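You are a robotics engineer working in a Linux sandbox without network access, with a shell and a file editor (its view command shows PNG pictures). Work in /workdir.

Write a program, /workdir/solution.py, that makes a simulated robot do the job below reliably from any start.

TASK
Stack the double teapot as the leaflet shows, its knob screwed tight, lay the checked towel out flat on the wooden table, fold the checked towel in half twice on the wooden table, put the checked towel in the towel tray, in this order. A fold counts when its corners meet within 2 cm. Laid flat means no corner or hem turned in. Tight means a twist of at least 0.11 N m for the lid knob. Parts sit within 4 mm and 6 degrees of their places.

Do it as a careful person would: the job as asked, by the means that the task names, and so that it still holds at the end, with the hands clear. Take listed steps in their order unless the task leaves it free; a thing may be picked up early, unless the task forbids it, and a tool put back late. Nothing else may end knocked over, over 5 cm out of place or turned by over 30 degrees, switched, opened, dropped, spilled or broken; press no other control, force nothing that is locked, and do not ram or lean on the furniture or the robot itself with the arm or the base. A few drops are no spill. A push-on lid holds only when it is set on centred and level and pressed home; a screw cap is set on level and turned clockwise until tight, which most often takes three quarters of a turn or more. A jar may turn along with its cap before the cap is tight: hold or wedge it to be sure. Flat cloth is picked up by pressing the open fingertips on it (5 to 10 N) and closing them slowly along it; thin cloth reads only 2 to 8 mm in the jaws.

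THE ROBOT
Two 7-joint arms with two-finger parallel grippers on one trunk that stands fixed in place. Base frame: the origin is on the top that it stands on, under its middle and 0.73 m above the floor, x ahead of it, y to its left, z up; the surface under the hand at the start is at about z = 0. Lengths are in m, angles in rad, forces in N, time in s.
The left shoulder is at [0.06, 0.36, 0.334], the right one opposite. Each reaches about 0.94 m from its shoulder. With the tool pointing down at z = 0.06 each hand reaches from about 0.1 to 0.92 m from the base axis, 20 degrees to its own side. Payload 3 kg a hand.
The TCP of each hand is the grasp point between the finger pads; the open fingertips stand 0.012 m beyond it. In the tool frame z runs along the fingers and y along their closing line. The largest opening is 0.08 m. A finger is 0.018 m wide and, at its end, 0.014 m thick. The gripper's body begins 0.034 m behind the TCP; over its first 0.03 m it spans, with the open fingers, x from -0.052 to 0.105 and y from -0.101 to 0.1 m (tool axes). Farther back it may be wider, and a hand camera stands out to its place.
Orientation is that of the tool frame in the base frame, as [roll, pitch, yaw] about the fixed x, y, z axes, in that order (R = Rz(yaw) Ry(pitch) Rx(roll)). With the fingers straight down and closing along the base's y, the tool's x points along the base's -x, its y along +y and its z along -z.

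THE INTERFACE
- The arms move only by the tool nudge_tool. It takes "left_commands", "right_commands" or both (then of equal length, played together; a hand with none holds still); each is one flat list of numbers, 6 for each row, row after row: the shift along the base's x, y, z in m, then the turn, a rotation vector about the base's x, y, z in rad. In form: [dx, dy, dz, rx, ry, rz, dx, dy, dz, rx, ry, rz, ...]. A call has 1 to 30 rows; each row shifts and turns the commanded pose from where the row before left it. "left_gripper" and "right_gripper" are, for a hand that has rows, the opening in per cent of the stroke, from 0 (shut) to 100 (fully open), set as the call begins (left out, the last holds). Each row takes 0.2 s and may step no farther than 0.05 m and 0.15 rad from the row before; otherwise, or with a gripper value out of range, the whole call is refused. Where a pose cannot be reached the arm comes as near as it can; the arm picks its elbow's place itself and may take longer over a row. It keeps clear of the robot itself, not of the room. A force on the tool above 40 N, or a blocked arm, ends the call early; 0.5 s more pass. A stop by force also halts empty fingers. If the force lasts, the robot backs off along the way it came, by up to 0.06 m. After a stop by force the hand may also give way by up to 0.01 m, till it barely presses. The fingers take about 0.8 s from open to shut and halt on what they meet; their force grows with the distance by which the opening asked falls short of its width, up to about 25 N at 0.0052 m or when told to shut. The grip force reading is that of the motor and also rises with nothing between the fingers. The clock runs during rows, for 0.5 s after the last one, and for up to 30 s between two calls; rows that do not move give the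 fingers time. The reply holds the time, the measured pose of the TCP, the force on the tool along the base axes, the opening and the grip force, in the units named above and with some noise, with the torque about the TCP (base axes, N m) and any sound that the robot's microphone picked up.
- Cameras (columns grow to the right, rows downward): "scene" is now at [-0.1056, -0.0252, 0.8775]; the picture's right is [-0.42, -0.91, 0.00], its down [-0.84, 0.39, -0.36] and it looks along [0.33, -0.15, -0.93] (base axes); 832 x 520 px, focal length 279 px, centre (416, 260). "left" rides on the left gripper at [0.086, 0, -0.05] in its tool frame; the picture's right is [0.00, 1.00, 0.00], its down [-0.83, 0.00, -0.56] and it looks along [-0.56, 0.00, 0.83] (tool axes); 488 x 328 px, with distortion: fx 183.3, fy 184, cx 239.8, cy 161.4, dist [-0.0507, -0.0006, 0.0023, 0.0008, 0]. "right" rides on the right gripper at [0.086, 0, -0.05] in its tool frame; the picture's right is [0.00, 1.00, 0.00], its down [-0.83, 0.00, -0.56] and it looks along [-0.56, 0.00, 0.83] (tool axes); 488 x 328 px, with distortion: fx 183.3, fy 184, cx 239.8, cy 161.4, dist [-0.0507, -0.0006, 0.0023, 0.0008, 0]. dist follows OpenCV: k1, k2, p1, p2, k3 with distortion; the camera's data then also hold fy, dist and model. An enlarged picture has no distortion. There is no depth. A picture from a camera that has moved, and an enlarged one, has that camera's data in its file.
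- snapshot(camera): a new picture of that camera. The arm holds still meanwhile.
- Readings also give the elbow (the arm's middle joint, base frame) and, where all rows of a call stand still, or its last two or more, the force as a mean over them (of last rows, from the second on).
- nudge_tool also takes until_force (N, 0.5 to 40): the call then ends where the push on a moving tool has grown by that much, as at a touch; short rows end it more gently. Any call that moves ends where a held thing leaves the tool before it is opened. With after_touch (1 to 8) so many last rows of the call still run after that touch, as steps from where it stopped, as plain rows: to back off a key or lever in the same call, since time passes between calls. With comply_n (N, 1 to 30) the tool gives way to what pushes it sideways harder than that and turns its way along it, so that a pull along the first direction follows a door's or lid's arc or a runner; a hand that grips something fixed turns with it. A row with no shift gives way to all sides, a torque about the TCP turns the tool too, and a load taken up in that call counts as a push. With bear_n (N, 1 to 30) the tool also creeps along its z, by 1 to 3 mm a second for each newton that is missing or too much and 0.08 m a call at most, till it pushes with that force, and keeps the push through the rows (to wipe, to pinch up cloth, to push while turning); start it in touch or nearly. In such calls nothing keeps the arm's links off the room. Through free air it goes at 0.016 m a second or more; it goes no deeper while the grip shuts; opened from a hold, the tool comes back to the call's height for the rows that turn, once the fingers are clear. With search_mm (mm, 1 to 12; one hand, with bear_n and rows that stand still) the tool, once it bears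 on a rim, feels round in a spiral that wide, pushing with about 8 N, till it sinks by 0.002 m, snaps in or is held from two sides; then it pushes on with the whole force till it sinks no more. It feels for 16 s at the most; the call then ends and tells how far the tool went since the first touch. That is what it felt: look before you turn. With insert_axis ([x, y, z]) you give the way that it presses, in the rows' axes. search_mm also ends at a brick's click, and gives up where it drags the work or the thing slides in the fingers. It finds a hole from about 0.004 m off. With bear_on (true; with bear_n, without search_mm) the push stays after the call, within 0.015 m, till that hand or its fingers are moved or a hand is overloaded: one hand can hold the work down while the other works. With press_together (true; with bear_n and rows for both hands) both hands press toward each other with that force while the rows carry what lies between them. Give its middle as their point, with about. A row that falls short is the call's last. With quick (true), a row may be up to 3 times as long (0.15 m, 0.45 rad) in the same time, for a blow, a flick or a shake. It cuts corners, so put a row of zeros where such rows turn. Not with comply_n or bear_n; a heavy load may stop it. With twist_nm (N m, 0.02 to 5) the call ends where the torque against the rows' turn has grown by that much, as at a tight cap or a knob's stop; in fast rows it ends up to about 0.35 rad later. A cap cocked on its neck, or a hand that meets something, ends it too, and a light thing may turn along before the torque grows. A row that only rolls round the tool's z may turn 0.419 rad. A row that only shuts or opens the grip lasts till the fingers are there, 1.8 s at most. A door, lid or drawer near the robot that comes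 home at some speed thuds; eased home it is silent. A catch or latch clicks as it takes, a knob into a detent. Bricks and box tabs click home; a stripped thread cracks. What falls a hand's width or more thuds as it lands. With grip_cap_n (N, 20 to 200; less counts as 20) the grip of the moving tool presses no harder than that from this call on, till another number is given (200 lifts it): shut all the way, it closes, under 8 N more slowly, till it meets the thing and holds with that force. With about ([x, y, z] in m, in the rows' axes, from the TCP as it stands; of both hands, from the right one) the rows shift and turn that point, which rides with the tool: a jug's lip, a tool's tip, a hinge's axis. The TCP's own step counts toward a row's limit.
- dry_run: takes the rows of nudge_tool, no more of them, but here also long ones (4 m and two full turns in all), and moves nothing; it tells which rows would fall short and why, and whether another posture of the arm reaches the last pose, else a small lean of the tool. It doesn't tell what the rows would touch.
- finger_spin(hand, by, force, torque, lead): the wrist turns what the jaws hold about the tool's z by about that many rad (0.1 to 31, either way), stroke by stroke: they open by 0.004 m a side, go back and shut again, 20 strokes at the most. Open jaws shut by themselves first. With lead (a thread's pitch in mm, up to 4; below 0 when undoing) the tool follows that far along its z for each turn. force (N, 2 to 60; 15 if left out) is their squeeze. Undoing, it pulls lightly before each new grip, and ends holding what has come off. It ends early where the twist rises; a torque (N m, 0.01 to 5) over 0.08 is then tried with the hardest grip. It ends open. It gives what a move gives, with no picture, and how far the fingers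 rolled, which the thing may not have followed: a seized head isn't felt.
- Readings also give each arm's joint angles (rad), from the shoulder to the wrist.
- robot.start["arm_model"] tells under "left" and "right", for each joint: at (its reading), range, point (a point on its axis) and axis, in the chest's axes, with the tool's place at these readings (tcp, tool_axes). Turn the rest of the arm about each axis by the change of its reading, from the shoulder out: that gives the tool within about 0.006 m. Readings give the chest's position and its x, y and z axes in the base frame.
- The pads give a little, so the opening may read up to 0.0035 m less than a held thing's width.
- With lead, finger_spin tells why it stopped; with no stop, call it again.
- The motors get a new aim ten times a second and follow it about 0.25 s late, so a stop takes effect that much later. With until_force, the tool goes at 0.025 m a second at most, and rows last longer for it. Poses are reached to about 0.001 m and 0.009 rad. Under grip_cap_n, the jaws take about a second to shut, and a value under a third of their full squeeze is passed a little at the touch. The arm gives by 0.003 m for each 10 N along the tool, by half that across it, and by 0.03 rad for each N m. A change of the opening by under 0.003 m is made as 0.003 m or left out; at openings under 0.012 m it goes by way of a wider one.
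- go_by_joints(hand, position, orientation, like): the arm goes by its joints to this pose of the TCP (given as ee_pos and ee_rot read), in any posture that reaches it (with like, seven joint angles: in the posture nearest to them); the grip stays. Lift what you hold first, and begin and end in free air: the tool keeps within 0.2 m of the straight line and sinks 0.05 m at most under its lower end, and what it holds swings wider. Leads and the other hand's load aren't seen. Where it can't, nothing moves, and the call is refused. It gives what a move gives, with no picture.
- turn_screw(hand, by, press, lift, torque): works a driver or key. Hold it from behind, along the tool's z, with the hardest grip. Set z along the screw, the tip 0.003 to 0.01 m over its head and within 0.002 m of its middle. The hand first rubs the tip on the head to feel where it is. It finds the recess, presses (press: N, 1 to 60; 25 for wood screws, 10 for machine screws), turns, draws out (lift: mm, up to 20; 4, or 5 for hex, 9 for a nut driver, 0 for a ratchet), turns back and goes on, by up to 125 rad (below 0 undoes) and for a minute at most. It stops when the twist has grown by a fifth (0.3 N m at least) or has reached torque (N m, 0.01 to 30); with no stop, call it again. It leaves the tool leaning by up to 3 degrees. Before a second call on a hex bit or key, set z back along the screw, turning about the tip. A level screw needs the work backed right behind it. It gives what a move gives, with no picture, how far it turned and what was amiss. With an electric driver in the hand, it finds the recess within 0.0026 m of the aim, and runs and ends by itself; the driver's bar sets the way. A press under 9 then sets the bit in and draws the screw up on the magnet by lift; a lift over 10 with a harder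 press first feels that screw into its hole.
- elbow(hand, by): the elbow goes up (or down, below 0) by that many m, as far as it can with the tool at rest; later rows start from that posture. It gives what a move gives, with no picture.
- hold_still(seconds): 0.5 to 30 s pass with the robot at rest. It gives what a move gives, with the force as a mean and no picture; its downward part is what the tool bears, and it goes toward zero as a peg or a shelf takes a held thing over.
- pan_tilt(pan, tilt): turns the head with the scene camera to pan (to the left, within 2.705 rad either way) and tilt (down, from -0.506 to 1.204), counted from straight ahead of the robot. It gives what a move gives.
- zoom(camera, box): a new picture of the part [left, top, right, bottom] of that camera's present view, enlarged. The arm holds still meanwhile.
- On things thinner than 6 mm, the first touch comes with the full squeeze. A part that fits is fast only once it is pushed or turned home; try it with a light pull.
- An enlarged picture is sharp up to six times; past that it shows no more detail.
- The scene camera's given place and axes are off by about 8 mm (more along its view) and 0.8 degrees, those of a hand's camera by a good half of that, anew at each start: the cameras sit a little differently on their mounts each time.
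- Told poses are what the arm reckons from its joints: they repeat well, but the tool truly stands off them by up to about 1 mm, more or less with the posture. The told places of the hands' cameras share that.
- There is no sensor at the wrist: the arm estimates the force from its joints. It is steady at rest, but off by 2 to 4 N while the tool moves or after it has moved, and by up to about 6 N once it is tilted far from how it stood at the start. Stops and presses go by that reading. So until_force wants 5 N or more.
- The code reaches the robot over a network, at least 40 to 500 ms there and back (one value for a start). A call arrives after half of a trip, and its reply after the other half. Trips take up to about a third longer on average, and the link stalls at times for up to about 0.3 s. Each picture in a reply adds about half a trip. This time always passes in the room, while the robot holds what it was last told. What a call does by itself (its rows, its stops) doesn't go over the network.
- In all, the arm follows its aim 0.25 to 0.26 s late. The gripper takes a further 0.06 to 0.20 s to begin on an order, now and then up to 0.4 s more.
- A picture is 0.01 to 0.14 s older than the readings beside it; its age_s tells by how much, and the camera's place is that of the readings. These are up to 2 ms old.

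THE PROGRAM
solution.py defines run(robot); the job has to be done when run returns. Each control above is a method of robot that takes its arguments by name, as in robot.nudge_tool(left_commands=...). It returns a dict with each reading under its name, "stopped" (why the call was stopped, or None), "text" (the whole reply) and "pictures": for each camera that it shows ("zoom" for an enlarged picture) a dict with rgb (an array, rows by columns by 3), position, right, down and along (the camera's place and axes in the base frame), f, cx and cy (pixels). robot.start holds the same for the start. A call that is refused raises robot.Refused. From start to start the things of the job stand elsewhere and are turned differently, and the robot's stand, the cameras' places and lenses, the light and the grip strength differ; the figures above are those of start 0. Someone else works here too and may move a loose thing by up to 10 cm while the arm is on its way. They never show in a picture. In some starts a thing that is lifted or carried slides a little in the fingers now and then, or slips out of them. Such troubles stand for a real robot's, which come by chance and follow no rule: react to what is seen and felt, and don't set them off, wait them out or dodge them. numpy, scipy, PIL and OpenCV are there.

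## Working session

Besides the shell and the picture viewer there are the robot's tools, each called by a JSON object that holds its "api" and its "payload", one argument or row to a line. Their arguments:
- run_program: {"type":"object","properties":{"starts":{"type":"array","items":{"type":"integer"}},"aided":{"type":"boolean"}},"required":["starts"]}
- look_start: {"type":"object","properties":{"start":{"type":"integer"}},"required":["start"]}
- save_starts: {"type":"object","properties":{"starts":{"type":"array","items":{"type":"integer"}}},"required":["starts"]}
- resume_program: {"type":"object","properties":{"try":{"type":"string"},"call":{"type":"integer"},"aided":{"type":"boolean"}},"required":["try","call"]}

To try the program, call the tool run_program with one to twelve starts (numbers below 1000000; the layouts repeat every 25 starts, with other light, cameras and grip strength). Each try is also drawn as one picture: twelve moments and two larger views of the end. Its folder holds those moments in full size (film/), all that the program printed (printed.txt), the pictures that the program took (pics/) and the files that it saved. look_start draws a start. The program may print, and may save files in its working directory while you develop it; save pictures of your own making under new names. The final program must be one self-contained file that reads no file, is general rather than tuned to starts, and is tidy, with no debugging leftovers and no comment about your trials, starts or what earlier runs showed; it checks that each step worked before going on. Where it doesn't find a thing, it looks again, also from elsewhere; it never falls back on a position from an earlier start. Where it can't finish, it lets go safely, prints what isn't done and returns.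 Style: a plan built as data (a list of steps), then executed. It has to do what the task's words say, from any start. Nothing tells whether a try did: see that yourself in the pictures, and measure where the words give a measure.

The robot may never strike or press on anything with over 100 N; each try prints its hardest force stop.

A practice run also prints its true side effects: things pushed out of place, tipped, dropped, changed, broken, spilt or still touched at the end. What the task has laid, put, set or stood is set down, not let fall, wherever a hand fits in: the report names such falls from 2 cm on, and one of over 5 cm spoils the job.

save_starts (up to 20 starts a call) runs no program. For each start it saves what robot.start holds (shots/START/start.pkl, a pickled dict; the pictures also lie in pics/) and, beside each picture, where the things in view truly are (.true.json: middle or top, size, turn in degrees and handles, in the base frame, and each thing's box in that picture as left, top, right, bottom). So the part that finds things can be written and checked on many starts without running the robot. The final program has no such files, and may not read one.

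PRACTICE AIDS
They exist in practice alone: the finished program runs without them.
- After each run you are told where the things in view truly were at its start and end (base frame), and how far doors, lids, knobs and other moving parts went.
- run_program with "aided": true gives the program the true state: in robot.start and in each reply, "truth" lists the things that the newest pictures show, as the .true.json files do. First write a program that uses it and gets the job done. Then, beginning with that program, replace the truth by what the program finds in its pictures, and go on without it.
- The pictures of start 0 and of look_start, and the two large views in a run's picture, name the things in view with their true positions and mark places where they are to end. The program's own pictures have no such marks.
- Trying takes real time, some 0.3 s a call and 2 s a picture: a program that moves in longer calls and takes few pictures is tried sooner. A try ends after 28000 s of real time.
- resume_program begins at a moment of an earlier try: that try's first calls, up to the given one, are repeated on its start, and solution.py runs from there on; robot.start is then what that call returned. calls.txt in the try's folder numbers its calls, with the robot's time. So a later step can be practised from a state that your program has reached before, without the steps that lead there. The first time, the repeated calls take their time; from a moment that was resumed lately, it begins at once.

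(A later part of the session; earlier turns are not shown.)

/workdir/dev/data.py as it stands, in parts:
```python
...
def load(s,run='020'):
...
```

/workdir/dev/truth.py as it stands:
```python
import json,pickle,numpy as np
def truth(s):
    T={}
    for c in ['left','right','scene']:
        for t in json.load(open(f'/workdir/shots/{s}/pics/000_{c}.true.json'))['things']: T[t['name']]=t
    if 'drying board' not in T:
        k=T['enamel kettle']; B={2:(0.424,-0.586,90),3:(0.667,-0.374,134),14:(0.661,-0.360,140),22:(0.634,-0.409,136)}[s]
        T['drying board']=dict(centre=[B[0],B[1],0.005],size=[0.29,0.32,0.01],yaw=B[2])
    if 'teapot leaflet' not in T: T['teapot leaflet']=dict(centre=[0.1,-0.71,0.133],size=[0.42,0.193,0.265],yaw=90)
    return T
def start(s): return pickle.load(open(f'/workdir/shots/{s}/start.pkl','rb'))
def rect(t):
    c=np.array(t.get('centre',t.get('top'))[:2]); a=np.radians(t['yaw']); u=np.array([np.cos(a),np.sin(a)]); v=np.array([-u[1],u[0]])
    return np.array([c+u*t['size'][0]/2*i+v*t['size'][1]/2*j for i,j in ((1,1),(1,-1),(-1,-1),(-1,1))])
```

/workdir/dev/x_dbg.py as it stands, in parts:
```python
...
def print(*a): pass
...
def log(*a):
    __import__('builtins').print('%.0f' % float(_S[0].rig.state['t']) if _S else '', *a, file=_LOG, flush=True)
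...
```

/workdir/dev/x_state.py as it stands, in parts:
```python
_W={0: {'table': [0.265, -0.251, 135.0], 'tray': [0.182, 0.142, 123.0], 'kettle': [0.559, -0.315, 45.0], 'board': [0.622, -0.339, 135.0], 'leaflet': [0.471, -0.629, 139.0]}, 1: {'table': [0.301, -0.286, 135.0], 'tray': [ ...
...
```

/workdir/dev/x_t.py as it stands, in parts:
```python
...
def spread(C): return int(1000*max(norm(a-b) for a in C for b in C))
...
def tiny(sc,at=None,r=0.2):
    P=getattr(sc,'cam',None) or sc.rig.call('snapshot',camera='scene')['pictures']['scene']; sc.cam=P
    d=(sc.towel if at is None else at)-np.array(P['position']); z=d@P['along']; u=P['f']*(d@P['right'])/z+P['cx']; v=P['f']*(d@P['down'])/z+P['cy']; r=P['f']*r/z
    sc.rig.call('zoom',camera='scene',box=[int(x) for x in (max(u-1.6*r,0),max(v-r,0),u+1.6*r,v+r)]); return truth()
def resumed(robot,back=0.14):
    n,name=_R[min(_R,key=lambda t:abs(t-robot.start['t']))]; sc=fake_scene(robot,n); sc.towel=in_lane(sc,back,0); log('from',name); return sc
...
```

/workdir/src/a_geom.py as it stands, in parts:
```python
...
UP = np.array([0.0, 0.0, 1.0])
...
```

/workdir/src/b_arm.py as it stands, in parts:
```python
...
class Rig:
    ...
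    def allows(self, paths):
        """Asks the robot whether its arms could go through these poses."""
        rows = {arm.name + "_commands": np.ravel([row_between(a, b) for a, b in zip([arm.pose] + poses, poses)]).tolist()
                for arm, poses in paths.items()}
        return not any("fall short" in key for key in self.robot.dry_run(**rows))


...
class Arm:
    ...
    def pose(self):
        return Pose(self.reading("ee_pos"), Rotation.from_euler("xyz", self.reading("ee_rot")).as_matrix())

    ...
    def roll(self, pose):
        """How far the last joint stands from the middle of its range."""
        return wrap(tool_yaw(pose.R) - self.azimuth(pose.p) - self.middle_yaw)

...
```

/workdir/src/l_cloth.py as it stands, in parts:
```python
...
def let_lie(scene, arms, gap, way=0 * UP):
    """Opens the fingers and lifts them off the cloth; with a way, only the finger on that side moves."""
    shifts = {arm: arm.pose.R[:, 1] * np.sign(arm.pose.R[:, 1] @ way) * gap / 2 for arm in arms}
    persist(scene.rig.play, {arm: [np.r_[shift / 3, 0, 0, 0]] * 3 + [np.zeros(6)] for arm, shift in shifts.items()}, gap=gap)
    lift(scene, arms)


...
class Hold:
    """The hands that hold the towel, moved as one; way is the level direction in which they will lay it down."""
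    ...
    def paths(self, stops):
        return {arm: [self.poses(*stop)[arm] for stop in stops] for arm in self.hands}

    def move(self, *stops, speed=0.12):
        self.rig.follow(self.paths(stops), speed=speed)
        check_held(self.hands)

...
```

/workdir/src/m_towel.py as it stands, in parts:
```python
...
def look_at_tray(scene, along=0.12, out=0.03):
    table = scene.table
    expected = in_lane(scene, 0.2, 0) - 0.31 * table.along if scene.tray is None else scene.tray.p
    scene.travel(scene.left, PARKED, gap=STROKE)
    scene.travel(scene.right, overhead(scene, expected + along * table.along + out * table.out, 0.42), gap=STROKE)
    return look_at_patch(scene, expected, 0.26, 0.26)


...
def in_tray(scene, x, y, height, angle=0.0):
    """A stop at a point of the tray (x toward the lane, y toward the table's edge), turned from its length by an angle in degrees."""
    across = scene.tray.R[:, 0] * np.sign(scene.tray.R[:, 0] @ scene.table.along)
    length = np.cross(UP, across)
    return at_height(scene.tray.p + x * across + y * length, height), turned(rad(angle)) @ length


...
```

```bash
cd /workdir && cat mk mx sm dev/x_whole.py dev/x_tr.py dev/x_e.py dev/points.txt; cat dev/dj; ls dev; ls
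```

```text
#!/bin/bash
# mk [extras...]: build solution.py from src (plus development files)
cd /workdir; cat src/[a-z]_*.py "$@" > solution.py; python -m py_compile solution.py
#!/bin/bash
cd /workdir; python dev/gen.py; ./mk dev/x_dbg.py dev/x_state.py dev/x_t.py "$@" dev/x_e.py
#!/bin/bash
# sm RUN [width]: compact logs
/workdir/lg $1 ${2:-140} | grep -v "spike" | sed 's/ (F[-0-9]* z[-0-9.]*)//g; s/ the towel out flat//; s/the towel //g; s/ open \([0-9.]*\) top / o\1 t/; s/  */ /g; s/ok the c[0-9]* that.*tight c/STACK c/; s/ok things.* screw c/STACK c/;s/TROUBLE/!!/; s/ hem \[[-0-9,]*\]//; s/see 0\./see ./' | grep -v "^[0-9]* ok [a-z]* c[0-9]*$" | awk '/^--/{printf "\n%s: ",substr($2,10); next}{sub(/^[0-9]+ /,""); printf "%s; ",$0}'; echo
import json
_D={}
def rec(sc,label,**k):
    if 'checked towel' not in _TR: return
    T=sc.table; B=np.array([T.along,T.out,UP]).T; f=lambda p:np.round(1000*np.asarray(p)@B,1).tolist()
    _D.setdefault(label,[]).append(dict(C=f(truth()),top=_TR['checked towel']['top_z'],l=f(sc.left.pose.p),r=f(sc.right.pose.p),g=[sc.left.gap,sc.right.gap],c=_N[0],t=sc.rig.state['t'],**{a:f(b) for a,b in k.items()})); json.dump(_D,open('data.json','w'))
def stage(sc,label):
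    if label!='free': sc.right.rig.call('zoom',camera='right',box=[0,0,488,328])
    rec(sc,label)
    if label=='free': C=truth(); log('  TRAY',spread(C),ts(C-C[2]*[1,1,0]),_TR['checked towel']['top_z'],'c%d'%_N[0])
def seen(sc,corner): sc.corner=corner; rec(sc,'seen',corner=corner)
def chosen(spared,lean):
    if spared or lean not in (20,35,45): log('  drape',spared,lean)
_wrap('scoop',lambda r,sc,k,*a:stage(sc,'held' if k is END_SCOOP else 'spine'))
_wrap('look_at_towel',lambda r,sc,*a:rec(sc,'look',quad=r))
def _surveyed(r,sc):
    json.dump([sc.right.mount.tolist(),sc.right.wood.tolist()],open('mount.json','w'))
    bad=[k.name+_err(k,p) for k,p in sc.things.items() if _NAMES[k.name] in _TR and norm(carry(p,k.centre)-_TR[_NAMES[k.name]]['centre'])>0.012]
    if bad: log('  survey',*bad)
_trouble_with2=trouble_with; _T=[0]
class Stop(Exception): pass
def trouble_with(scene,name,action,*a):
    t=_trouble_with2(scene,name,action,*a)
    if t is None and name=='find the things': _surveyed(None,scene)
    if t is not None and ('towel' in name):
        _T[0]+=1
        if _T[0]>4: raise Stop
    return t
_run=run
def run(robot):
    try: _run(robot)
    except Stop: pass
def tr(p):
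    sc=_S[0]; x=sc.tray.R[:,0]*np.sign(sc.tray.R[:,0]@sc.table.along); return str((1000*(p-sc.tray.p)@np.array([x,np.cross(UP,x),UP]).T).round().astype(int).tolist()).replace(' ','')
def stage(sc,label):
    C=tiny(sc,at=sc.right.pose.p*[1,1,0],r=0.22); log(label,spread(C),ts(C-C[2]*[1,1,0]),'c2',tr(C[2]),'tcp',tr(sc.right.pose.p),_TR['checked towel']['top_z'])
def run(robot):
    sc=resumed(robot); trouble_with(sc,'put',put_in_tray); look_at_tray(sc)
095:6:29 095:1:48 095:13:29
100:31:299
#!/usr/bin/env python
# dj RUN stage,stage [first]: true corners at stages
import sys,glob,json,numpy as np
for d in sorted(glob.glob('/workdir/runs/%s_start*/data.json'%sys.argv[1])):
    D=json.load(open(d)); ev=sorted([(e['c'],k,e) for k in sys.argv[2].split(',') for e in D.get(k,[])],key=lambda x:x[0])
    idx=[int(i) for i in sys.argv[3]] if len(sys.argv)>3 else [0,1,2,3]
    print(d.split('start')[1].split('/')[0],end=': ')
    for c,k,e in ev: print('%s%d'%(k,c),str(np.round(np.array(e['C'])[idx]).astype(int).tolist()).replace(' ',''),'t%d'%(1000*e['top']),end='; ')
    print()
at
base.py
data.py
dj
draw.py
gen.py
inst.pkl
last
lib.py
maps.py
mock.py
mont.py
mounts.pkl
mp
ol
points.txt
rect.py
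t1.py
t_cal.py
t_close.py
t_col.py
t_corner.py
t_flat.py
t_glob.py
t_hem.py
t_hue.py
t_lay.py
t_lay2.py
t_leaf.py
t_mount.py
t_prof.py
t_prof2.py
t_side.py
t_table.py
t_tw.py
t_views.py
truth.py
vis.py
x_dbg.py
x_e.py
x_gather.py
x_p.py
x_reach.py
x_s.py
x_screw.py
x_stack.py
x_state.py
x_t.py
x_tq.py
x_tr.py
x_tw.py
x_whole.py
x_z.py
__pycache__
dev
lg
mk
mx
pics
runs
shots
sm
solution.py
src
start0
tab.txt
```

```bash
cd /workdir && cat runs/108*/log.txt; ls runs/108*/ runs/108*/pics; cat dev/x_t.py dev/x_dbg.py | head -150
```

```text
559 from 100:31:299
562   see 0.0307 [139 200 151 210] mis 10 c3 F2 13 [[1,-1,11],[2,1,10],[2,-4,1],[-5,5,1]] z33
596   scoop r 4.8 (F5 z3.5)
596 spine 13 [[-2,6,11],[0,7,12],[0,0,1],[-7,10,1]] c2 [367,29,1] tcp [283,163,25] 0.059
596 scooped 13 [[-2,6,11],[0,7,12],[0,0,1],[-7,10,1]] c2 [367,29,1] tcp [283,163,25] 0.059
608 up 12 [[-9,-1,6],[-8,2,4],[0,0,2],[-11,-6,1]] c2 [185,14,2] tcp [100,-60,116] 0.149
619 in -0.05 17 [[-5,15,13],[-3,11,12],[0,0,5],[-12,5,5]] c2 [68,-25,5] tcp [-26,50,30] 0.064
623 let 17 [[-4,15,13],[-1,11,11],[0,0,5],[-12,5,5]] c2 [67,-26,5] tcp [-25,65,80] 0.057
635 free 22 [[10,8,13],[0,11,10],[0,0,5],[-11,7,5]] c2 [72,-26,5] tcp [115,32,420] 0.045
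635 TROUBLE put | the towel is not wholly in the tray c0-44
runs/108_start31/:
calls.txt
data.json
film
film.png
joints.txt
log.txt
pics
printed.txt
solution.py

runs/108_start31/pics:
345_zoom.json
345_zoom.png
348_zoom.json
348_zoom.png
351_zoom.json
351_zoom.png
353_zoom.json
353_zoom.png
371_scene.json
371_scene.png
372_zoom.json
372_zoom.png
373_zoom.json
373_zoom.png
376_zoom.json
376_zoom.png
380_zoom.json
380_zoom.png
383_zoom.json
383_zoom.png
390_zoom.json
390_zoom.png
391_zoom.json
391_zoom.png
394_zoom.json
394_zoom.png
# ---- towel harness
_L={0: [0.5923, 0.0338, 0.3231], 1: [0.6083, -0.0785, 0.3212], 2: [0.4851, -0.0084, 0.3271], 3: [0.6003, -0.0188, 0.306], 4: [0.6047, 0.0371, 0.3303], 5: [0.4834, -0.0389, 0.3798], 6: [0.6394, 0.0254, 0.3905], 7: [0.5347, 0.0123, 0.3251], 8: [0.5367, -0.0232, 0.3087], 9: [0.5669, 0.0525, 0.3565], 10: [0.557, -0.0549, 0.3454], 11: [0.5328, 0.0478, 0.3874], 12: [0.5755, 0.0202, 0.2984], 13: [0.6123, 0.01, 0.343], 14: [0.4835, -0.0402, 0.3624], 15: [0.6558, 0.0258, 0.3743], 16: [0.6169, -0.0519, 0.2944], 17: [0.5571, -0.0508, 0.3551], 18: [0.5583, -0.0457, 0.3456], 19: [0.5971, -0.0014, 0.3179], 20: [0.5279, -0.0221, 0.2838], 21: [0.4845, 0.0264, 0.3851], 22: [0.5513, -0.0948, 0.3177], 23: [0.4846, 0.0174, 0.3115], 24: [0.5566, -0.0557, 0.3205]}
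def which(robot): return min(_L,key=lambda s:np.linalg.norm(np.array(_L[s])-robot.start['left_ee_pos']))
def ts(p):
    T=_S[0].table; return str(np.round(np.asarray(p)@np.array([T.along,T.out,UP]).T*1000).astype(int).tolist()).replace(' ','')
def truth(): return np.array(_TR['checked towel']['own_corners'])
def spread(C): return int(1000*max(norm(a-b) for a in C for b in C))
def _look(r,sc,*a):
    m='%.4f %s mis %.0f c%d'%(sc.outline.area,np.round(1000*sides_of(r)).astype(int),1000*sc.outline.misfit(r),_N[0])
    if 'checked towel' in _TR:
        C=truth(); A=sc.outline.area
        if A>0.09: m+=' open %s top %s z %s'%(_TR['checked towel']['lies_open'],_TR['checked towel']['top_z'],(1000*C[[0,3],2]).astype(int))
        elif norm(C[0]-C[1])<0.08 and norm(C[0]-C[3])>0.2: m+=' F1 %s %s hem %s'%(ts(C[0]-C[1]),ts(C[3]-C[2]),ts(r[:2].mean(0)-C.mean(0)))
        elif spread(C)<250: m+=' F2 %d %s z%.0f'%(spread(C),ts(C-getattr(sc,'corner',C.mean(0))*[1,1,0]),1000*_TR['checked towel']['top_z'])
    if sc.outline.area>0.075 or 'F' in m or sc.outline.area<0.05: log('  see',m)
_wrap('look_at_towel',_look)
_wrap('pinch',lambda r,sc,g,*a:log('  pinch',*['%s %.1f %s'%(a.name[0],1000*a.gap,a.noted) for a in g]))
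def note(g):
    for a in g: a.noted='(F%.0f z%.1f)'%(a.reading('wrist_force')[2],1000*(a.pose.p[2]-g[a].p[2]))
_wrap('slide',lambda r,sc,a,p:log('  slide',ts(p[1].p-p[0].p),ts(p[2].p-p[1].p)))
def peek(a): a.rig.call('zoom',camera=a.name,box=[120,110,360,271])
def quick_survey(sc):
    PARTS.clear(); survey(sc); T=sc.table
    if 0: log('edge err %.0f facing %.1f'%(1000*(T.edge-np.array(_TR['wooden table']['top'])@T.out-0.395),np.degrees(T.facing)+90-_TR['wooden table']['yaw']),'tray',sc.tray is not None and ts(sc.tray.p-at_height(_TR['towel tray'].get('top',_TR['towel tray'].get('centre')),0)),'leaflet',sc.leaflet is not None)
    sc.right.go(within_reach(sc.right,Pose(at_height(sc.right.pose.p,0.3),sc.right.pose.R))); sc.things=finished_stack(sc)
def fake_scene(robot,n=None):
    """scene from the truth of start n (< 25); calibrates the camera unless an earlier run did"""
    n=which(robot) if n is None else n; w=_W[n%25]; sc=Scene(robot); sc.n=n; P=lambda k,z=0,a=0:Pose(at_height(w[k],z),turned(rad(w[k][2]+a)))
    tb=sc.table=Table.__new__(Table); f=rad(w['table'][2]-90); tb.facing=f; tb.out,tb.along=heading(f),heading(f-np.pi/2); tb.edge=P('table').p@tb.out+0.395
    sc.board=P('board',0,-90); l=P('leaflet',0,-90); sc.leaflet=shifted(l,l.R@[0.0965,0,0]); sc.tray=P('tray'); k=P('kettle',BOARD_TOP); sc.things[KETTLE]=shifted(k,0.0017*k.R[:,0])
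    if n in _M: sc.right.mount,sc.right.wood=np.array(_M[n][0]),np.array(_M[n][1])
    else:
        sc.travel(sc.left,PARKED,gap=STROKE); sc.travel(sc.right,overhead(sc,in_lane(sc,0.25,0)),gap=STROKE); look(sc.right); calibrate(sc)
        __import__('json').dump([sc.right.mount.tolist(),sc.right.wood.tolist()],open('mount.json','w'))
        sc.right.go(within_reach(sc.right,Pose(at_height(sc.right.pose.p,0.3),sc.right.pose.R)))
    for kind in HANDLING: sc.things[kind]=seat_of(kind,sc.things)
    sc.towel=in_lane(sc,0.2,0); return sc
def tiny(sc,at=None,r=0.2):
    P=getattr(sc,'cam',None) or sc.rig.call('snapshot',camera='scene')['pictures']['scene']; sc.cam=P
    d=(sc.towel if at is None else at)-np.array(P['position']); z=d@P['along']; u=P['f']*(d@P['right'])/z+P['cx']; v=P['f']*(d@P['down'])/z+P['cy']; r=P['f']*r/z
    sc.rig.call('zoom',camera='scene',box=[int(x) for x in (max(u-1.6*r,0),max(v-r,0),u+1.6*r,v+r)]); return truth()
def resumed(robot,back=0.14):
    n,name=_R[min(_R,key=lambda t:abs(t-robot.start['t']))]; sc=fake_scene(robot,n); sc.towel=in_lane(sc,back,0); log('from',name); return sc
def state(sc,label,arm=None):
    C=tiny(sc,r=0.16); o=getattr(sc,'origin',None)
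    if o is None: o=sc.origin=C[0]*[1,1,0]
    log('  ',label,spread(C),ts(C-o)); return C
def packet(robot,n):
    sc=fake_scene(robot,n); sc.towel=in_lane(sc,0.14,0); return sc
def shove(sc,arm,start,way,steps,gap,cam=None,label='push',z=0.0005):
    cam=way if cam is None else cam
    grip=max((grip_at(start,cam*s) for s in (1,-1)),key=lambda g:-abs(arm.roll(g)))
    sc.travel(arm,shifted(grip,UP*0.03),gap=gap); press_on(arm,grip,0); arm.nudge(UP*z,1)
    for d in steps:
        persist(arm.go,shifted(arm.pose,way*d),speed=0.03); state(sc,label)
    peek(arm)
    arm.go(shifted(arm.pose,-way*0.008),within_reach(arm,shifted(arm.pose,UP*0.05-way*0.008)),speed=0.1)
def rel(sc,label,o=None):
    C=tiny(sc,r=0.2); log('  ',label,ts(C-(sc.right.pose.p*[1,1,0] if o is None else o))); return C
_wrap('scoop',lambda r,sc,k,g,*a:log('  scoop',*['%s %.1f %s'%(a.name[0],1000*a.gap,a.noted) for a in g]))
def seen(sc,corner):
    sc.corner=corner
    if 'checked towel' in _TR: C=truth(); log('  corner',ts(C[2:]-corner),'held',ts(C[:2]-sc.right.pose.p))
def stage(sc,label):
    if label not in STAGES: return
    sc.right.rig.call('zoom',camera='right',box=[0,30,488,358-30]) if label in('held','up','down','free') else peek(sc.right)
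    if 'checked towel' in _TR: C=truth(); o=getattr(sc,'corner',C[2]*[1,1,0]); log('  ',label,spread(C),ts(C-o),'tcp',ts(min(sc.arms,key=lambda a:norm(a.pose.p-o)).pose.p-o))
def probe(sc,label):
    if not getattr(sc,'probing',0): return
    sc.right.rig.call('zoom',camera='right',box=[60,70,420,312]); C=truth()
    log('  ',label,ts(C-sc.base),'F%.0f z%.1f'%(sc.right.reading('wrist_force')[2],1000*(sc.right.pose.p[2]-TIPS)))
STAGES=('held',)


# ---- development tracing
import time as _time, traceback as _tb
np.set_printoptions(precision=4, suppress=True, linewidth=170)
VERBOSE = 0
def print(*a): pass
_JL = open('joints.txt','w'); _LOG = open('log.txt', 'w'); _S = []; _TR = {}
_NAMES = dict(kettle='enamel kettle', teapot='enamel teapot', strainer='tea strainer', lid='teapot lid', knob='lid knob', collar='knob collar')
def log(*a):
    __import__('builtins').print('%.0f' % float(_S[0].rig.state['t']) if _S else '', *a, file=_LOG, flush=True)
def _mm(v): return '(' + ' '.join('%.1f' % (1000 * x) for x in v) + ')'
def _err(kind, pose):
    t = _TR.get(_NAMES[kind.name])
    if not t: return ''
    d = carry(pose, kind.centre) - t['centre']
    if kind.limbs: d += heading(rad(t['yaw'])) * (0.003 if kind is TEAPOT else 0.0017)
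    return 'err' + _mm(d) + ' tilt %.0f/%s' % (np.degrees(tilt_of(pose)), t['tilt'])
_Scene_init = Scene.__init__
def _init(self, robot):
    if 'arm_model' not in robot.start:
        robot.start['arm_model'] = {'left': {'point': [[0.06, 0.36, 0]]}, 'right': {'point': [[0.06, -0.36, 0]]}}; robot.start['chest position'] = [0, 0, 0.334]
    _Scene_init(self, robot); _S.append(self)
Scene.__init__ = _init
_call = Rig.call; _N = [0, 0]
def _traced_call(self, control, **kw):
    r = _call(self, control, **kw); _N[0] += 1; _N[1] += control == 'zoom'
    if 'right_joint angles' in r: __import__('builtins').print(_N[0],*np.round(np.r_[r['left_joint angles'],r['right_joint angles'],r['left_ee_pos'],r['right_ee_pos'],r['left_elbow'],r['right_elbow'],r['left_finger_gap']*10,r['right_finger_gap']*10,r['left_wrist_force'][2],r['right_wrist_force'][2]],3),file=_JL,flush=True)
    for t in r.get('truth') or []: _TR[t['name']] = t
    extra = [x for x in r['text'].split('\n') if 'heard' in x or 'short' in x or 'reach' in x]
    if r['stopped'] and 'limit at 40' in r['stopped']: log('   spike',r['stopped'][8:28],_N[0])
    elif (r['stopped'] and 'as was asked' not in r['stopped']) or extra: log('   call', _N[0], str(r['stopped'])[8:80], [x[:5] + x[x.rfind('(row'):][:75] for x in extra], r.get('right_ee_pos'))
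    return r
Rig.call = _traced_call
def _wrap(name, show):
    f = globals()[name]
    def g(*a, **k):
        t0 = _time.process_time(); r = f(*a, **k); m = show(r, *a, **k)
        if m: log(name, m, '[c%d p%d %.1fs]' % (_N[0], _N[1], _time.process_time() - t0))
        return r
    globals()[name] = g
if 0: _wrap('fit', lambda r, kind, poses, views, span, rise=1, *a, **k: None if span == 0.015 or span == 0.016 else '%s %.2f %s %s' % (kind.name, r[0], _mm(r[1].p), _err(kind, r[1])))
if 0: _wrap('calibrate', lambda r, s: _mm(s.right.mount))
if 0: _wrap('detect', lambda r, kind, *a: kind.name + str([(round(float(q), 2), p.p[:2].round(3).tolist()) for q, p in r]))
if VERBOSE: _wrap('choose_grasp', lambda r, s, kind, pose, things, leans=0, *a, **k: None if leans == (0,) else kind.name + (' None' if r is None else ' lean %.0f tilt %.0f roll %.0f' % (np.degrees(angle_between(-r.R[:, 2], pose.R[:, 2])), np.degrees(angle_between(r.R[:, 2], -UP)), np.degrees(s.right.roll(r)))))
if VERBOSE: _wrap('pick', lambda r, s, kind, tool: 'gap %.4f' % s.right.gap)
if VERBOSE: _wrap('feel_way', lambda r, arm, g, *a, **k: '%s dz %.1f' % (r, 1000 * (arm.pose.p[2] - g.p[2])))
if VERBOSE: _wrap('set_down', lambda r, s, g: _mm(s.right.pose.p))
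if VERBOSE: _wrap('seen_in_hand', lambda r, s, v: _err(s.right.load.kind, compose(s.right.pose, s.right.load.pose)))
_trouble_with = trouble_with
def trouble_with(scene, name, action, *a):
    t0 = _N[0]; t = _trouble_with(scene, name, action, *a)
    if t is not None: log('TROUBLE', name[:22], '|', str(t)[:90], 'c%d-%d' % (t0, _N[0]))
    elif name not in ('backing off', 'letting go'): _OK.append('%s c%d' % (name.split()[2 if name.startswith('put the') or name.startswith('set') else 0], _N[0])); _done(scene, name)
    return t
_OK = []
def _done(scene, name):
    if name.startswith('screw') or name.endswith('the tray'): log('ok', *_OK); _OK.clear()
_allows = Rig.allows
def _traced_allows(self, paths): _N[0] += 1; return _allows(self, paths)
Rig.allows = _traced_allows
```

```bash
cd /workdir && cat dev/gen.py; python - <<'E'
import numpy as np
exec(open('dev/x_state.py').read())
for n,w in sorted(_W.items()):
    f=np.radians(w['table'][2]-90); out=np.array([np.cos(f),np.sin(f)]); al=np.array([np.sin(f),-np.cos(f)])
    B=np.array([al,out]); edge=np.array(w['table'][:2])@out+0.395
    ts=lambda p:(1000*B@np.array(p[:2])).round().astype(int)
    print(n,'f %.0f'%np.degrees(f),'edge %.0f'%(1000*edge),'tray',ts(w['tray']),'yaw %.0f'%((w['tray'][2]-np.degrees(f)+45)%90-45),'kettle',ts(w['kettle']),'L',ts([0.06,0.36]),'R',ts([0.06,-0.36]))
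E
```

```text
"""writes dev/x_state.py: true layouts and the mounts measured in earlier runs"""
import glob,json,re,sys,os; sys.path.insert(0,'/workdir/dev')
from truth import truth,start
W={}
for n in range(25):
    T=truth(n); t=T['towel tray']; k=T['enamel kettle']; b=T['drying board']; l=T['teapot leaflet']; w=T['wooden table']
    W[n]=dict(table=w['top'][:2]+[w['yaw']],tray=t.get('top',t.get('centre'))[:2]+[t['yaw']],kettle=k['centre'][:2]+[k['yaw']],board=b['centre'][:2]+[b['yaw']],leaflet=l['centre'][:2]+[l['yaw']])
M={}
for f in sorted(glob.glob('/workdir/runs/*/mount.json')): M[int(re.search(r'start(\d+)',f)[1])]=json.load(open(f))
open('/workdir/dev/x_state.py','w').write('\n_W=%r\n_M=%r\n'%(W,M))
R={}
for l in open('/workdir/dev/points.txt'):
    for a in l.split():
        run,st,c=a.split(':'); t=[float(x.split()[1]) for x in open('/workdir/runs/%s_start%s/calls.txt'%(run,st)) if x.split()[0]==c][0]; R[t]=(int(st),a)
open('/workdir/dev/x_state.py','a').write('_R=%r\n'%R)
0 f 45 edge 405 tray [ 28 229] yaw -12 kettle [618 173] L [-212  297] R [ 297 -212]
1 f 45 edge 406 tray [105 243] yaw 4 kettle [668 172] L [-212  297] R [ 297 -212]
2 f 0 edge 605 tray [-113  352] yaw -25 kettle [524 396] L [-360   60] R [360  60]
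3 f 45 edge 406 tray [ 86 202] yaw 1 kettle [675 181] L [-212  297] R [ 297 -212]
4 f 45 edge 405 tray [ 31 242] yaw 11 kettle [634 182] L [-212  297] R [ 297 -212]
5 f 45 edge 405 tray [ 19 202] yaw -2 kettle [618 173] L [-212  297] R [ 297 -212]
6 f 45 edge 405 tray [ 12 230] yaw -15 kettle [618 173] L [-212  297] R [ 297 -212]
7 f 45 edge 405 tray [ 56 214] yaw 0 kettle [618 173] L [-212  297] R [ 297 -212]
8 f 45 edge 405 tray [ 35 236] yaw 4 kettle [618 173] L [-212  297] R [ 297 -212]
9 f 45 edge 405 tray [ -8 240] yaw -12 kettle [568 172] L [-212  297] R [ 297 -212]
10 f 0 edge 605 tray [-58 362] yaw -4 kettle [518 372] L [-360   60] R [360  60]
11 f 45 edge 405 tray [ 45 231] yaw -7 kettle [618 173] L [-212  297] R [ 297 -212]
12 f 45 edge 405 tray [-17 221] yaw -14 kettle [618 171] L [-212  297] R [ 297 -212]
13 f 45 edge 405 tray [ -6 221] yaw 2 kettle [568 172] L [-212  297] R [ 297 -212]
14 f 45 edge 405 tray [ 16 239] yaw 3 kettle [663 180] L [-212  297] R [ 297 -212]
15 f 45 edge 405 tray [  7 236] yaw 17 kettle [618 171] L [-212  297] R [ 297 -212]
16 f 0 edge 605 tray [-110  418] yaw 9 kettle [542 374] L [-360   60] R [360  60]
17 f 45 edge 405 tray [ 18 220] yaw -9 kettle [618 173] L [-212  297] R [ 297 -212]
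18 f 45 edge 405 tray [-15 204] yaw -3 kettle [642 180] L [-212  297] R [ 297 -212]
19 f 45 edge 405 tray [-20 233] yaw 6 kettle [670 175] L [-212  297] R [ 297 -212]
20 f 45 edge 405 tray [-11 201] yaw 1 kettle [618 171] L [-212  297] R [ 297 -212]
21 f 45 edge 405 tray [  8 225] yaw 10 kettle [618 171] L [-212  297] R [ 297 -212]
22 f 45 edge 355 tray [ 39 209] yaw 2 kettle [676 130] L [-212  297] R [ 297 -212]
23 f 45 edge 405 tray [  5 213] yaw -6 kettle [618 173] L [-212  297] R [ 297 -212]
24 f 0 edge 605 tray [-83 370] yaw 6 kettle [518 372] L [-360   60] R [360  60]
```

View /workdir/runs/108_start31/film.png

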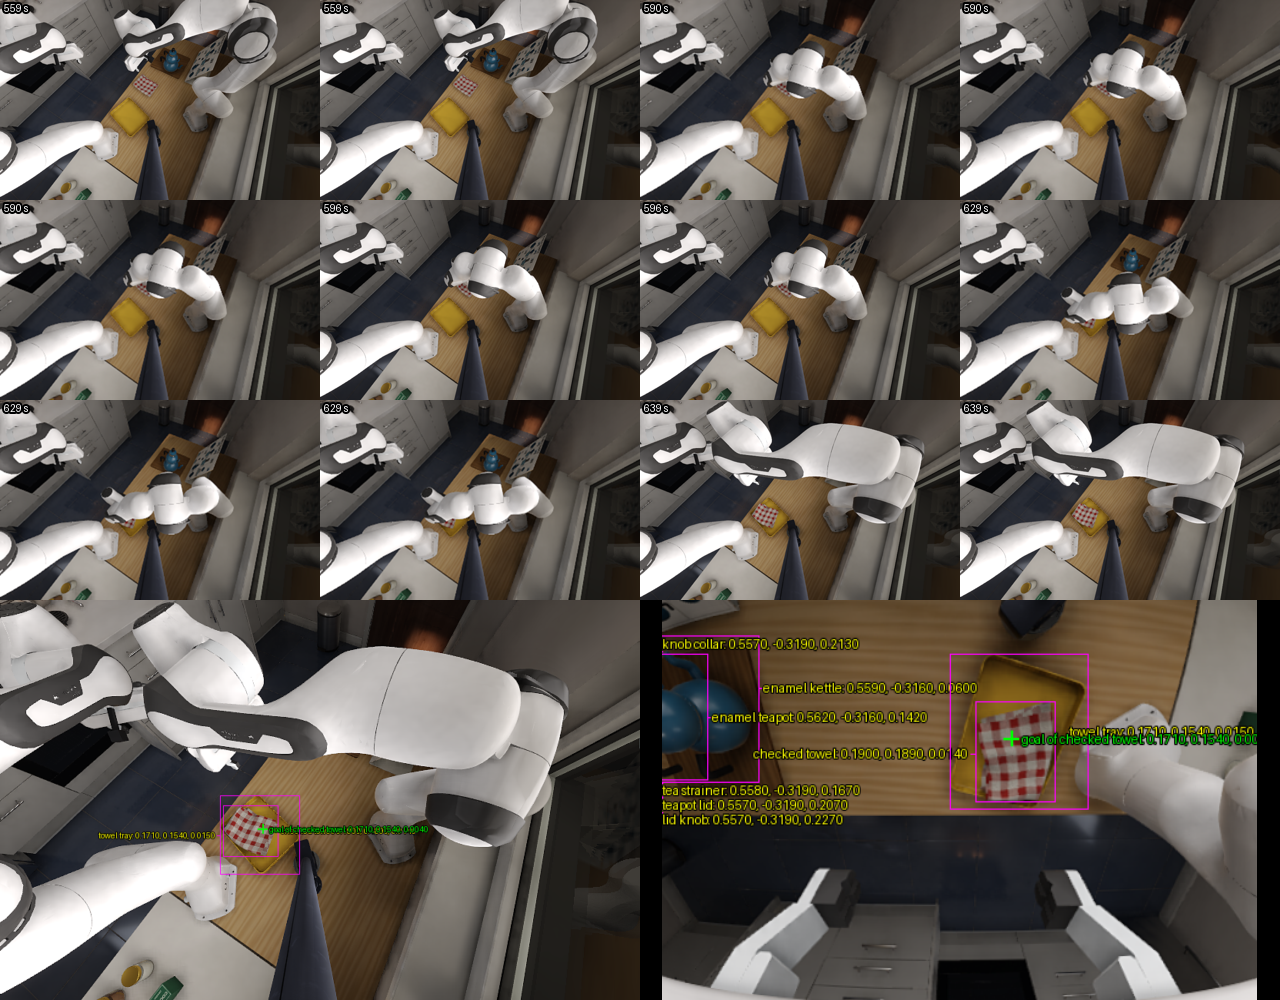

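```bash
cd /workdir; tail -25 runs/108*/calls.txt | cut -c1-100
```

```text
322 594.1 s nudge_tool
323 595.5 s nudge_tool
324 595.8 s snapshot
325 596.4 s zoom
326 597.0 s zoom
327 602.6 s nudge_tool
328 607.9 s nudge_tool
329 608.3 s zoom
330 608.9 s dry_run
331 613.6 s nudge_tool
332 618.6 s nudge_tool
333 619.0 s zoom
334 620.9 s nudge_tool
335 622.6 s nudge_tool
336 622.9 s zoom
337 624.6 s nudge_tool
338 628.7 s nudge_tool
339 630.4 s nudge_tool
340 631.5 s nudge_tool
341 634.8 s nudge_tool
342 635.2 s zoom
343 635.8 s zoom
344 637.1 s nudge_tool
345 638.2 s nudge_tool
346 638.5 s zoom
```

```bash
cd /workdir && echo "108:31:329" >> dev/points.txt && cat > dev/x_tr.py <<'E'
def tr(p):
    sc=_S[0]; x=sc.tray.R[:,0]*np.sign(sc.tray.R[:,0]@sc.table.along); return str((1000*(p-sc.tray.p)@np.array([x,np.cross(UP,x),UP]).T).round().astype(int).tolist()).replace(' ','')
def stage(sc,label):
    C=tiny(sc,at=sc.right.pose.p*[1,1,0],r=0.22); T=_TR['checked towel']; log(label,spread(C),ts(C-C[2]*[1,1,0]),'c2',tr(C[2]),'mid',tr(np.array(T.get('centre',T.get('middle')))),'tcp',tr(sc.right.pose.p),T['top_z'],'c%d'%_N[0])
E
cat > dev/x_e.py <<'E'
def run(robot):
    sc=resumed(robot); arm=sc.right; hold=Hold(sc,[arm],in_tray(sc,0,0,0,80)[1])
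    for stop in [(-0.04,-0.06,0.12,80),(-0.04,-0.06,0.125,35),(-0.04,-0.06,0.125,-10),(-0.03,-0.05,0.12,-30),(-0.015,-0.005,0.085,-15),(-0.01,0.04,0.03,0)]:
        s=in_tray(sc,*stop)
        for lean in (0,10,20,30):
            if sc.rig.allows(hold.paths([s+(lean,)])): break
        hold.move(s+(lean,),speed=0.05); stage(sc,'%s %d'%(stop,lean))
    let_lie(sc,[arm],0.03,s[1]); stage(sc,'let'); look_at_tray(sc)
E
./mx dev/x_whole.py dev/x_tr.py; python - <<'E'
import json,glob
print([t for t in json.load(open(glob.glob('/workdir/shots/0/pics/*scene*.true.json')[0])) if 'checked' in t['name']] if 1 else 0)
E
```

```text
Traceback (most recent call last):
  File "<stdin>", line 2, in <module>
TypeError: string indices must be integers, not 'str'
```

{"api": "resume_program", "payload": {
  "try": "108_start31",
  "call": 329,
  "aided": true
}}

```text
start 31: the program ran to its end; ended at 640 s after 25 calls; force stops 0; side effects: none; picture: runs/109_start31/film.png
truly, at the start (base frame, m): enamel kettle middle [0.559, -0.315, 0.06], turned 45.0 degrees; enamel teapot middle [0.746, -0.462, 0.045], turned 141.0 degrees; tea strainer middle [0.779, -0.324, 0.038], turned -160.0 degrees; teapot lid middle [0.716, -0.271, 0.03], turned 135.0 degrees; knob collar middle [0.638, -0.092, 0.004], turned 46.0 degrees; lid knob middle [0.743, -0.208, 0.01], turned -8.0 degrees; checked towel middle [0.325, -0.135, 0.01], its own corners [[0.512, -0.127, 0.001], [0.317, 0.065, 0.001], [0.323, -0.143, 0.013], [0.317, -0.34, 0.002]], 60% lying open; wooden table top [0.265, -0.251, 0.0], turned 135.0 degrees; towel tray top [0.171, 0.154, 0.004], turned 120.0 degrees; teapot leaflet middle [0.456, -0.608, 0.133], turned 137.0 degrees; drying board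 middle [0.622, -0.339, 0.005], turned 135.0 degrees
truly, at the end (base frame, m): enamel kettle middle [0.559, -0.316, 0.06], turned 45.0 degrees; enamel teapot middle [0.562, -0.316, 0.142], turned 36.0 degrees; tea strainer middle [0.558, -0.319, 0.167], turned -12.0 degrees; teapot lid middle [0.557, -0.319, 0.207], turned 43.0 degrees; knob collar middle [0.557, -0.319, 0.213], turned -66.0 degrees; lid knob middle [0.557, -0.319, 0.227], turned -128.0 degrees; checked towel middle [0.168, 0.167, 0.017], its own corners [[0.188, 0.085, 0.019], [0.192, 0.084, 0.012], [0.186, 0.073, 0.005], [0.181, 0.086, 0.005]], 21% lying open; wooden table top [0.265, -0.251, 0.0], turned 135.0 degrees; towel tray top [0.171, 0.154, 0.004], turned 120.0 degrees; towel tray middle [0.171, 0.154, 0.015], turned 120.0 degrees
```

```bash
cd /workdir && cat runs/109*/log.txt
```

```text
608 from 108:31:329
613 (-0.04, -0.06, 0.12, 80) 0 17 [[-16,2,10],[-11,3,9],[0,0,5],[-11,-8,5]] c2 [45,14,5] mid [-17,-61,61] tcp [-41,-60,120] 0.154 c4
617 (-0.04, -0.06, 0.125, 35) 0 17 [[-16,6,10],[-10,6,8],[0,0,5],[-11,-6,5]] c2 [42,8,5] mid [-23,-60,64] tcp [-41,-61,125] 0.157 c7
621 (-0.04, -0.06, 0.125, -10) 0 15 [[-11,6,14],[-9,8,10],[0,0,5],[-13,-2,5]] c2 [51,-1,5] mid [-27,-58,64] tcp [-40,-60,125] 0.156 c10
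623 (-0.03, -0.05, 0.12, -30) 0 16 [[-12,-4,15],[-6,11,10],[0,0,5],[-13,1,5]] c2 [68,-18,5] mid [-20,-52,60] tcp [-30,-50,120] 0.151 c13
627 (-0.015, -0.005, 0.085, -15) 0 23 [[-13,9,22],[-6,11,13],[0,0,5],[-13,4,5]] c2 [75,-25,5] mid [-15,-26,39] tcp [-15,-5,85] 0.118 c16
630 (-0.01, 0.04, 0.03, 0) 0 18 [[-7,10,19],[-5,12,12],[0,0,5],[-13,5,5]] c2 [77,-28,5] mid [-12,0,18] tcp [-10,39,30] 0.064 c19
634 let 18 [[-7,10,19],[-4,12,12],[0,0,5],[-13,6,5]] c2 [78,-28,5] mid [-13,4,17] tcp [-10,54,80] 0.058 c22
```

```bash
cd /workdir && ls runs/109*/pics | tail -4; cat dev/last; C=3 dev/last 6 0.8 109
```

```text
399_zoom.json
399_zoom.png
402_zoom.json
402_zoom.png
#!/bin/bash
# last N scale RUN... : montage of the last N pictures of each run folder
n=$1; sc=$2; shift 2; f=""
for r in "$@"; do for d in /workdir/runs/${r}*; do f="$f $(ls $d/pics/*.png | tail -$n)"; done; done
G=${G:-0.8} python /workdir/dev/mont.py /workdir/pics/m0.png ${C:-$n} $sc $f
```

View /workdir/pics/m0.png

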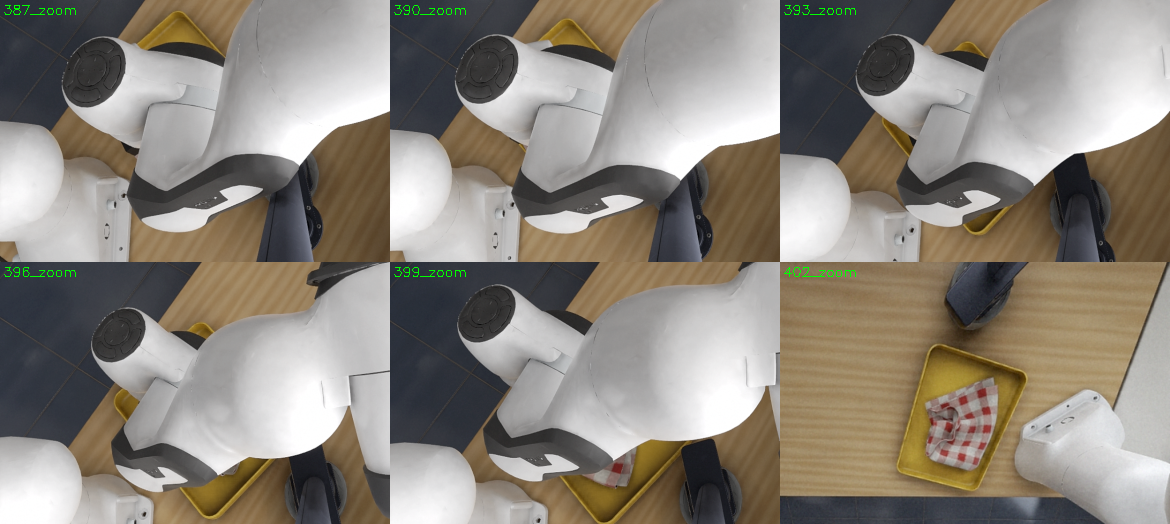

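```bash
cd /workdir && cat > dev/x_e.py <<'E'
def run(robot):
    sc=resumed(robot); arm=sc.right; T=sc.table; hold=Hold(sc,[arm],in_tray(sc,0,0,0,80)[1])
    log('camera',ts(arm.pose.R[:,0]),'roll %.0f'%np.degrees(arm.roll(arm.pose)))
    for z,lean in ((0.035,0),(0.035,-15),(0.035,-25),(0.1,0),(0.1,-25)):
        row=[]
        for s in (0.14,0.17,0.2,0.23,0.26,0.29):
            lo,hi=-0.14,0.1
            for _ in range(5):
                t=(lo+hi)/2
                if sc.rig.allows(hold.paths([(0.12*T.along+s*T.out+z*UP,-T.along,lean),(t*T.along+s*T.out+z*UP,-T.along,lean)])): hi=t
                else: lo=t
            row.append('%.0f'%(1000*hi))
        log(z,lean,*row)
E
./mx dev/x_whole.py dev/x_tr.py
```

```text
(no output)
```

{"api": "resume_program", "payload": {
  "try": "108_start31",
  "call": 329
}}

```text
start 31: the program ran to its end; ended at 666 s after 150 calls; force stops 0; side effects: check towel is still touched; picture: runs/110_start31/film.png
truly, at the start (base frame, m): enamel kettle middle [0.559, -0.315, 0.06], turned 45.0 degrees; enamel teapot middle [0.746, -0.462, 0.045], turned 141.0 degrees; tea strainer middle [0.779, -0.324, 0.038], turned -160.0 degrees; teapot lid middle [0.716, -0.271, 0.03], turned 135.0 degrees; knob collar middle [0.638, -0.092, 0.004], turned 46.0 degrees; lid knob middle [0.743, -0.208, 0.01], turned -8.0 degrees; checked towel middle [0.325, -0.135, 0.01], its own corners [[0.512, -0.127, 0.001], [0.317, 0.065, 0.001], [0.323, -0.143, 0.013], [0.317, -0.34, 0.002]], 60% lying open; wooden table top [0.265, -0.251, 0.0], turned 135.0 degrees; towel tray top [0.171, 0.154, 0.004], turned 120.0 degrees; teapot leaflet middle [0.456, -0.608, 0.133], turned 137.0 degrees; drying board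 middle [0.622, -0.339, 0.005], turned 135.0 degrees
truly, at the end (base frame, m): enamel kettle middle [0.559, -0.316, 0.06], turned 45.0 degrees; enamel teapot middle [0.562, -0.316, 0.142], turned 36.0 degrees; tea strainer middle [0.558, -0.319, 0.167], turned -12.0 degrees; teapot lid middle [0.557, -0.319, 0.207], turned 43.0 degrees; lid knob middle [0.557, -0.319, 0.227], turned -128.0 degrees; checked towel middle [0.186, 0.018, 0.056], its own corners [[0.273, 0.007, 0.006], [0.276, 0.008, 0.004], [0.28, 0.001, 0.002], [0.268, 0.004, 0.001]], 15% lying open; wooden table top [0.265, -0.251, 0.0], turned 135.0 degrees; towel tray top [0.171, 0.154, 0.004], turned 120.0 degrees; towel tray middle [0.171, 0.154, 0.015], turned 120.0 degrees
```

```bash
cd /workdir && cat runs/110*/log.txt
```

```text
608 from 108:31:329
608 camera [429,903,-2] roll 81
608 0.035 0 55 -35 -43 -20 -5 -5
608 0.035 -15 100 100 100 100 -20 -20
608 0.035 -25 100 100 100 100 100 100
608 0.1 0 40 -58 -50 -20 -5 -5
608 0.1 -25 100 100 100 100 100 100
```

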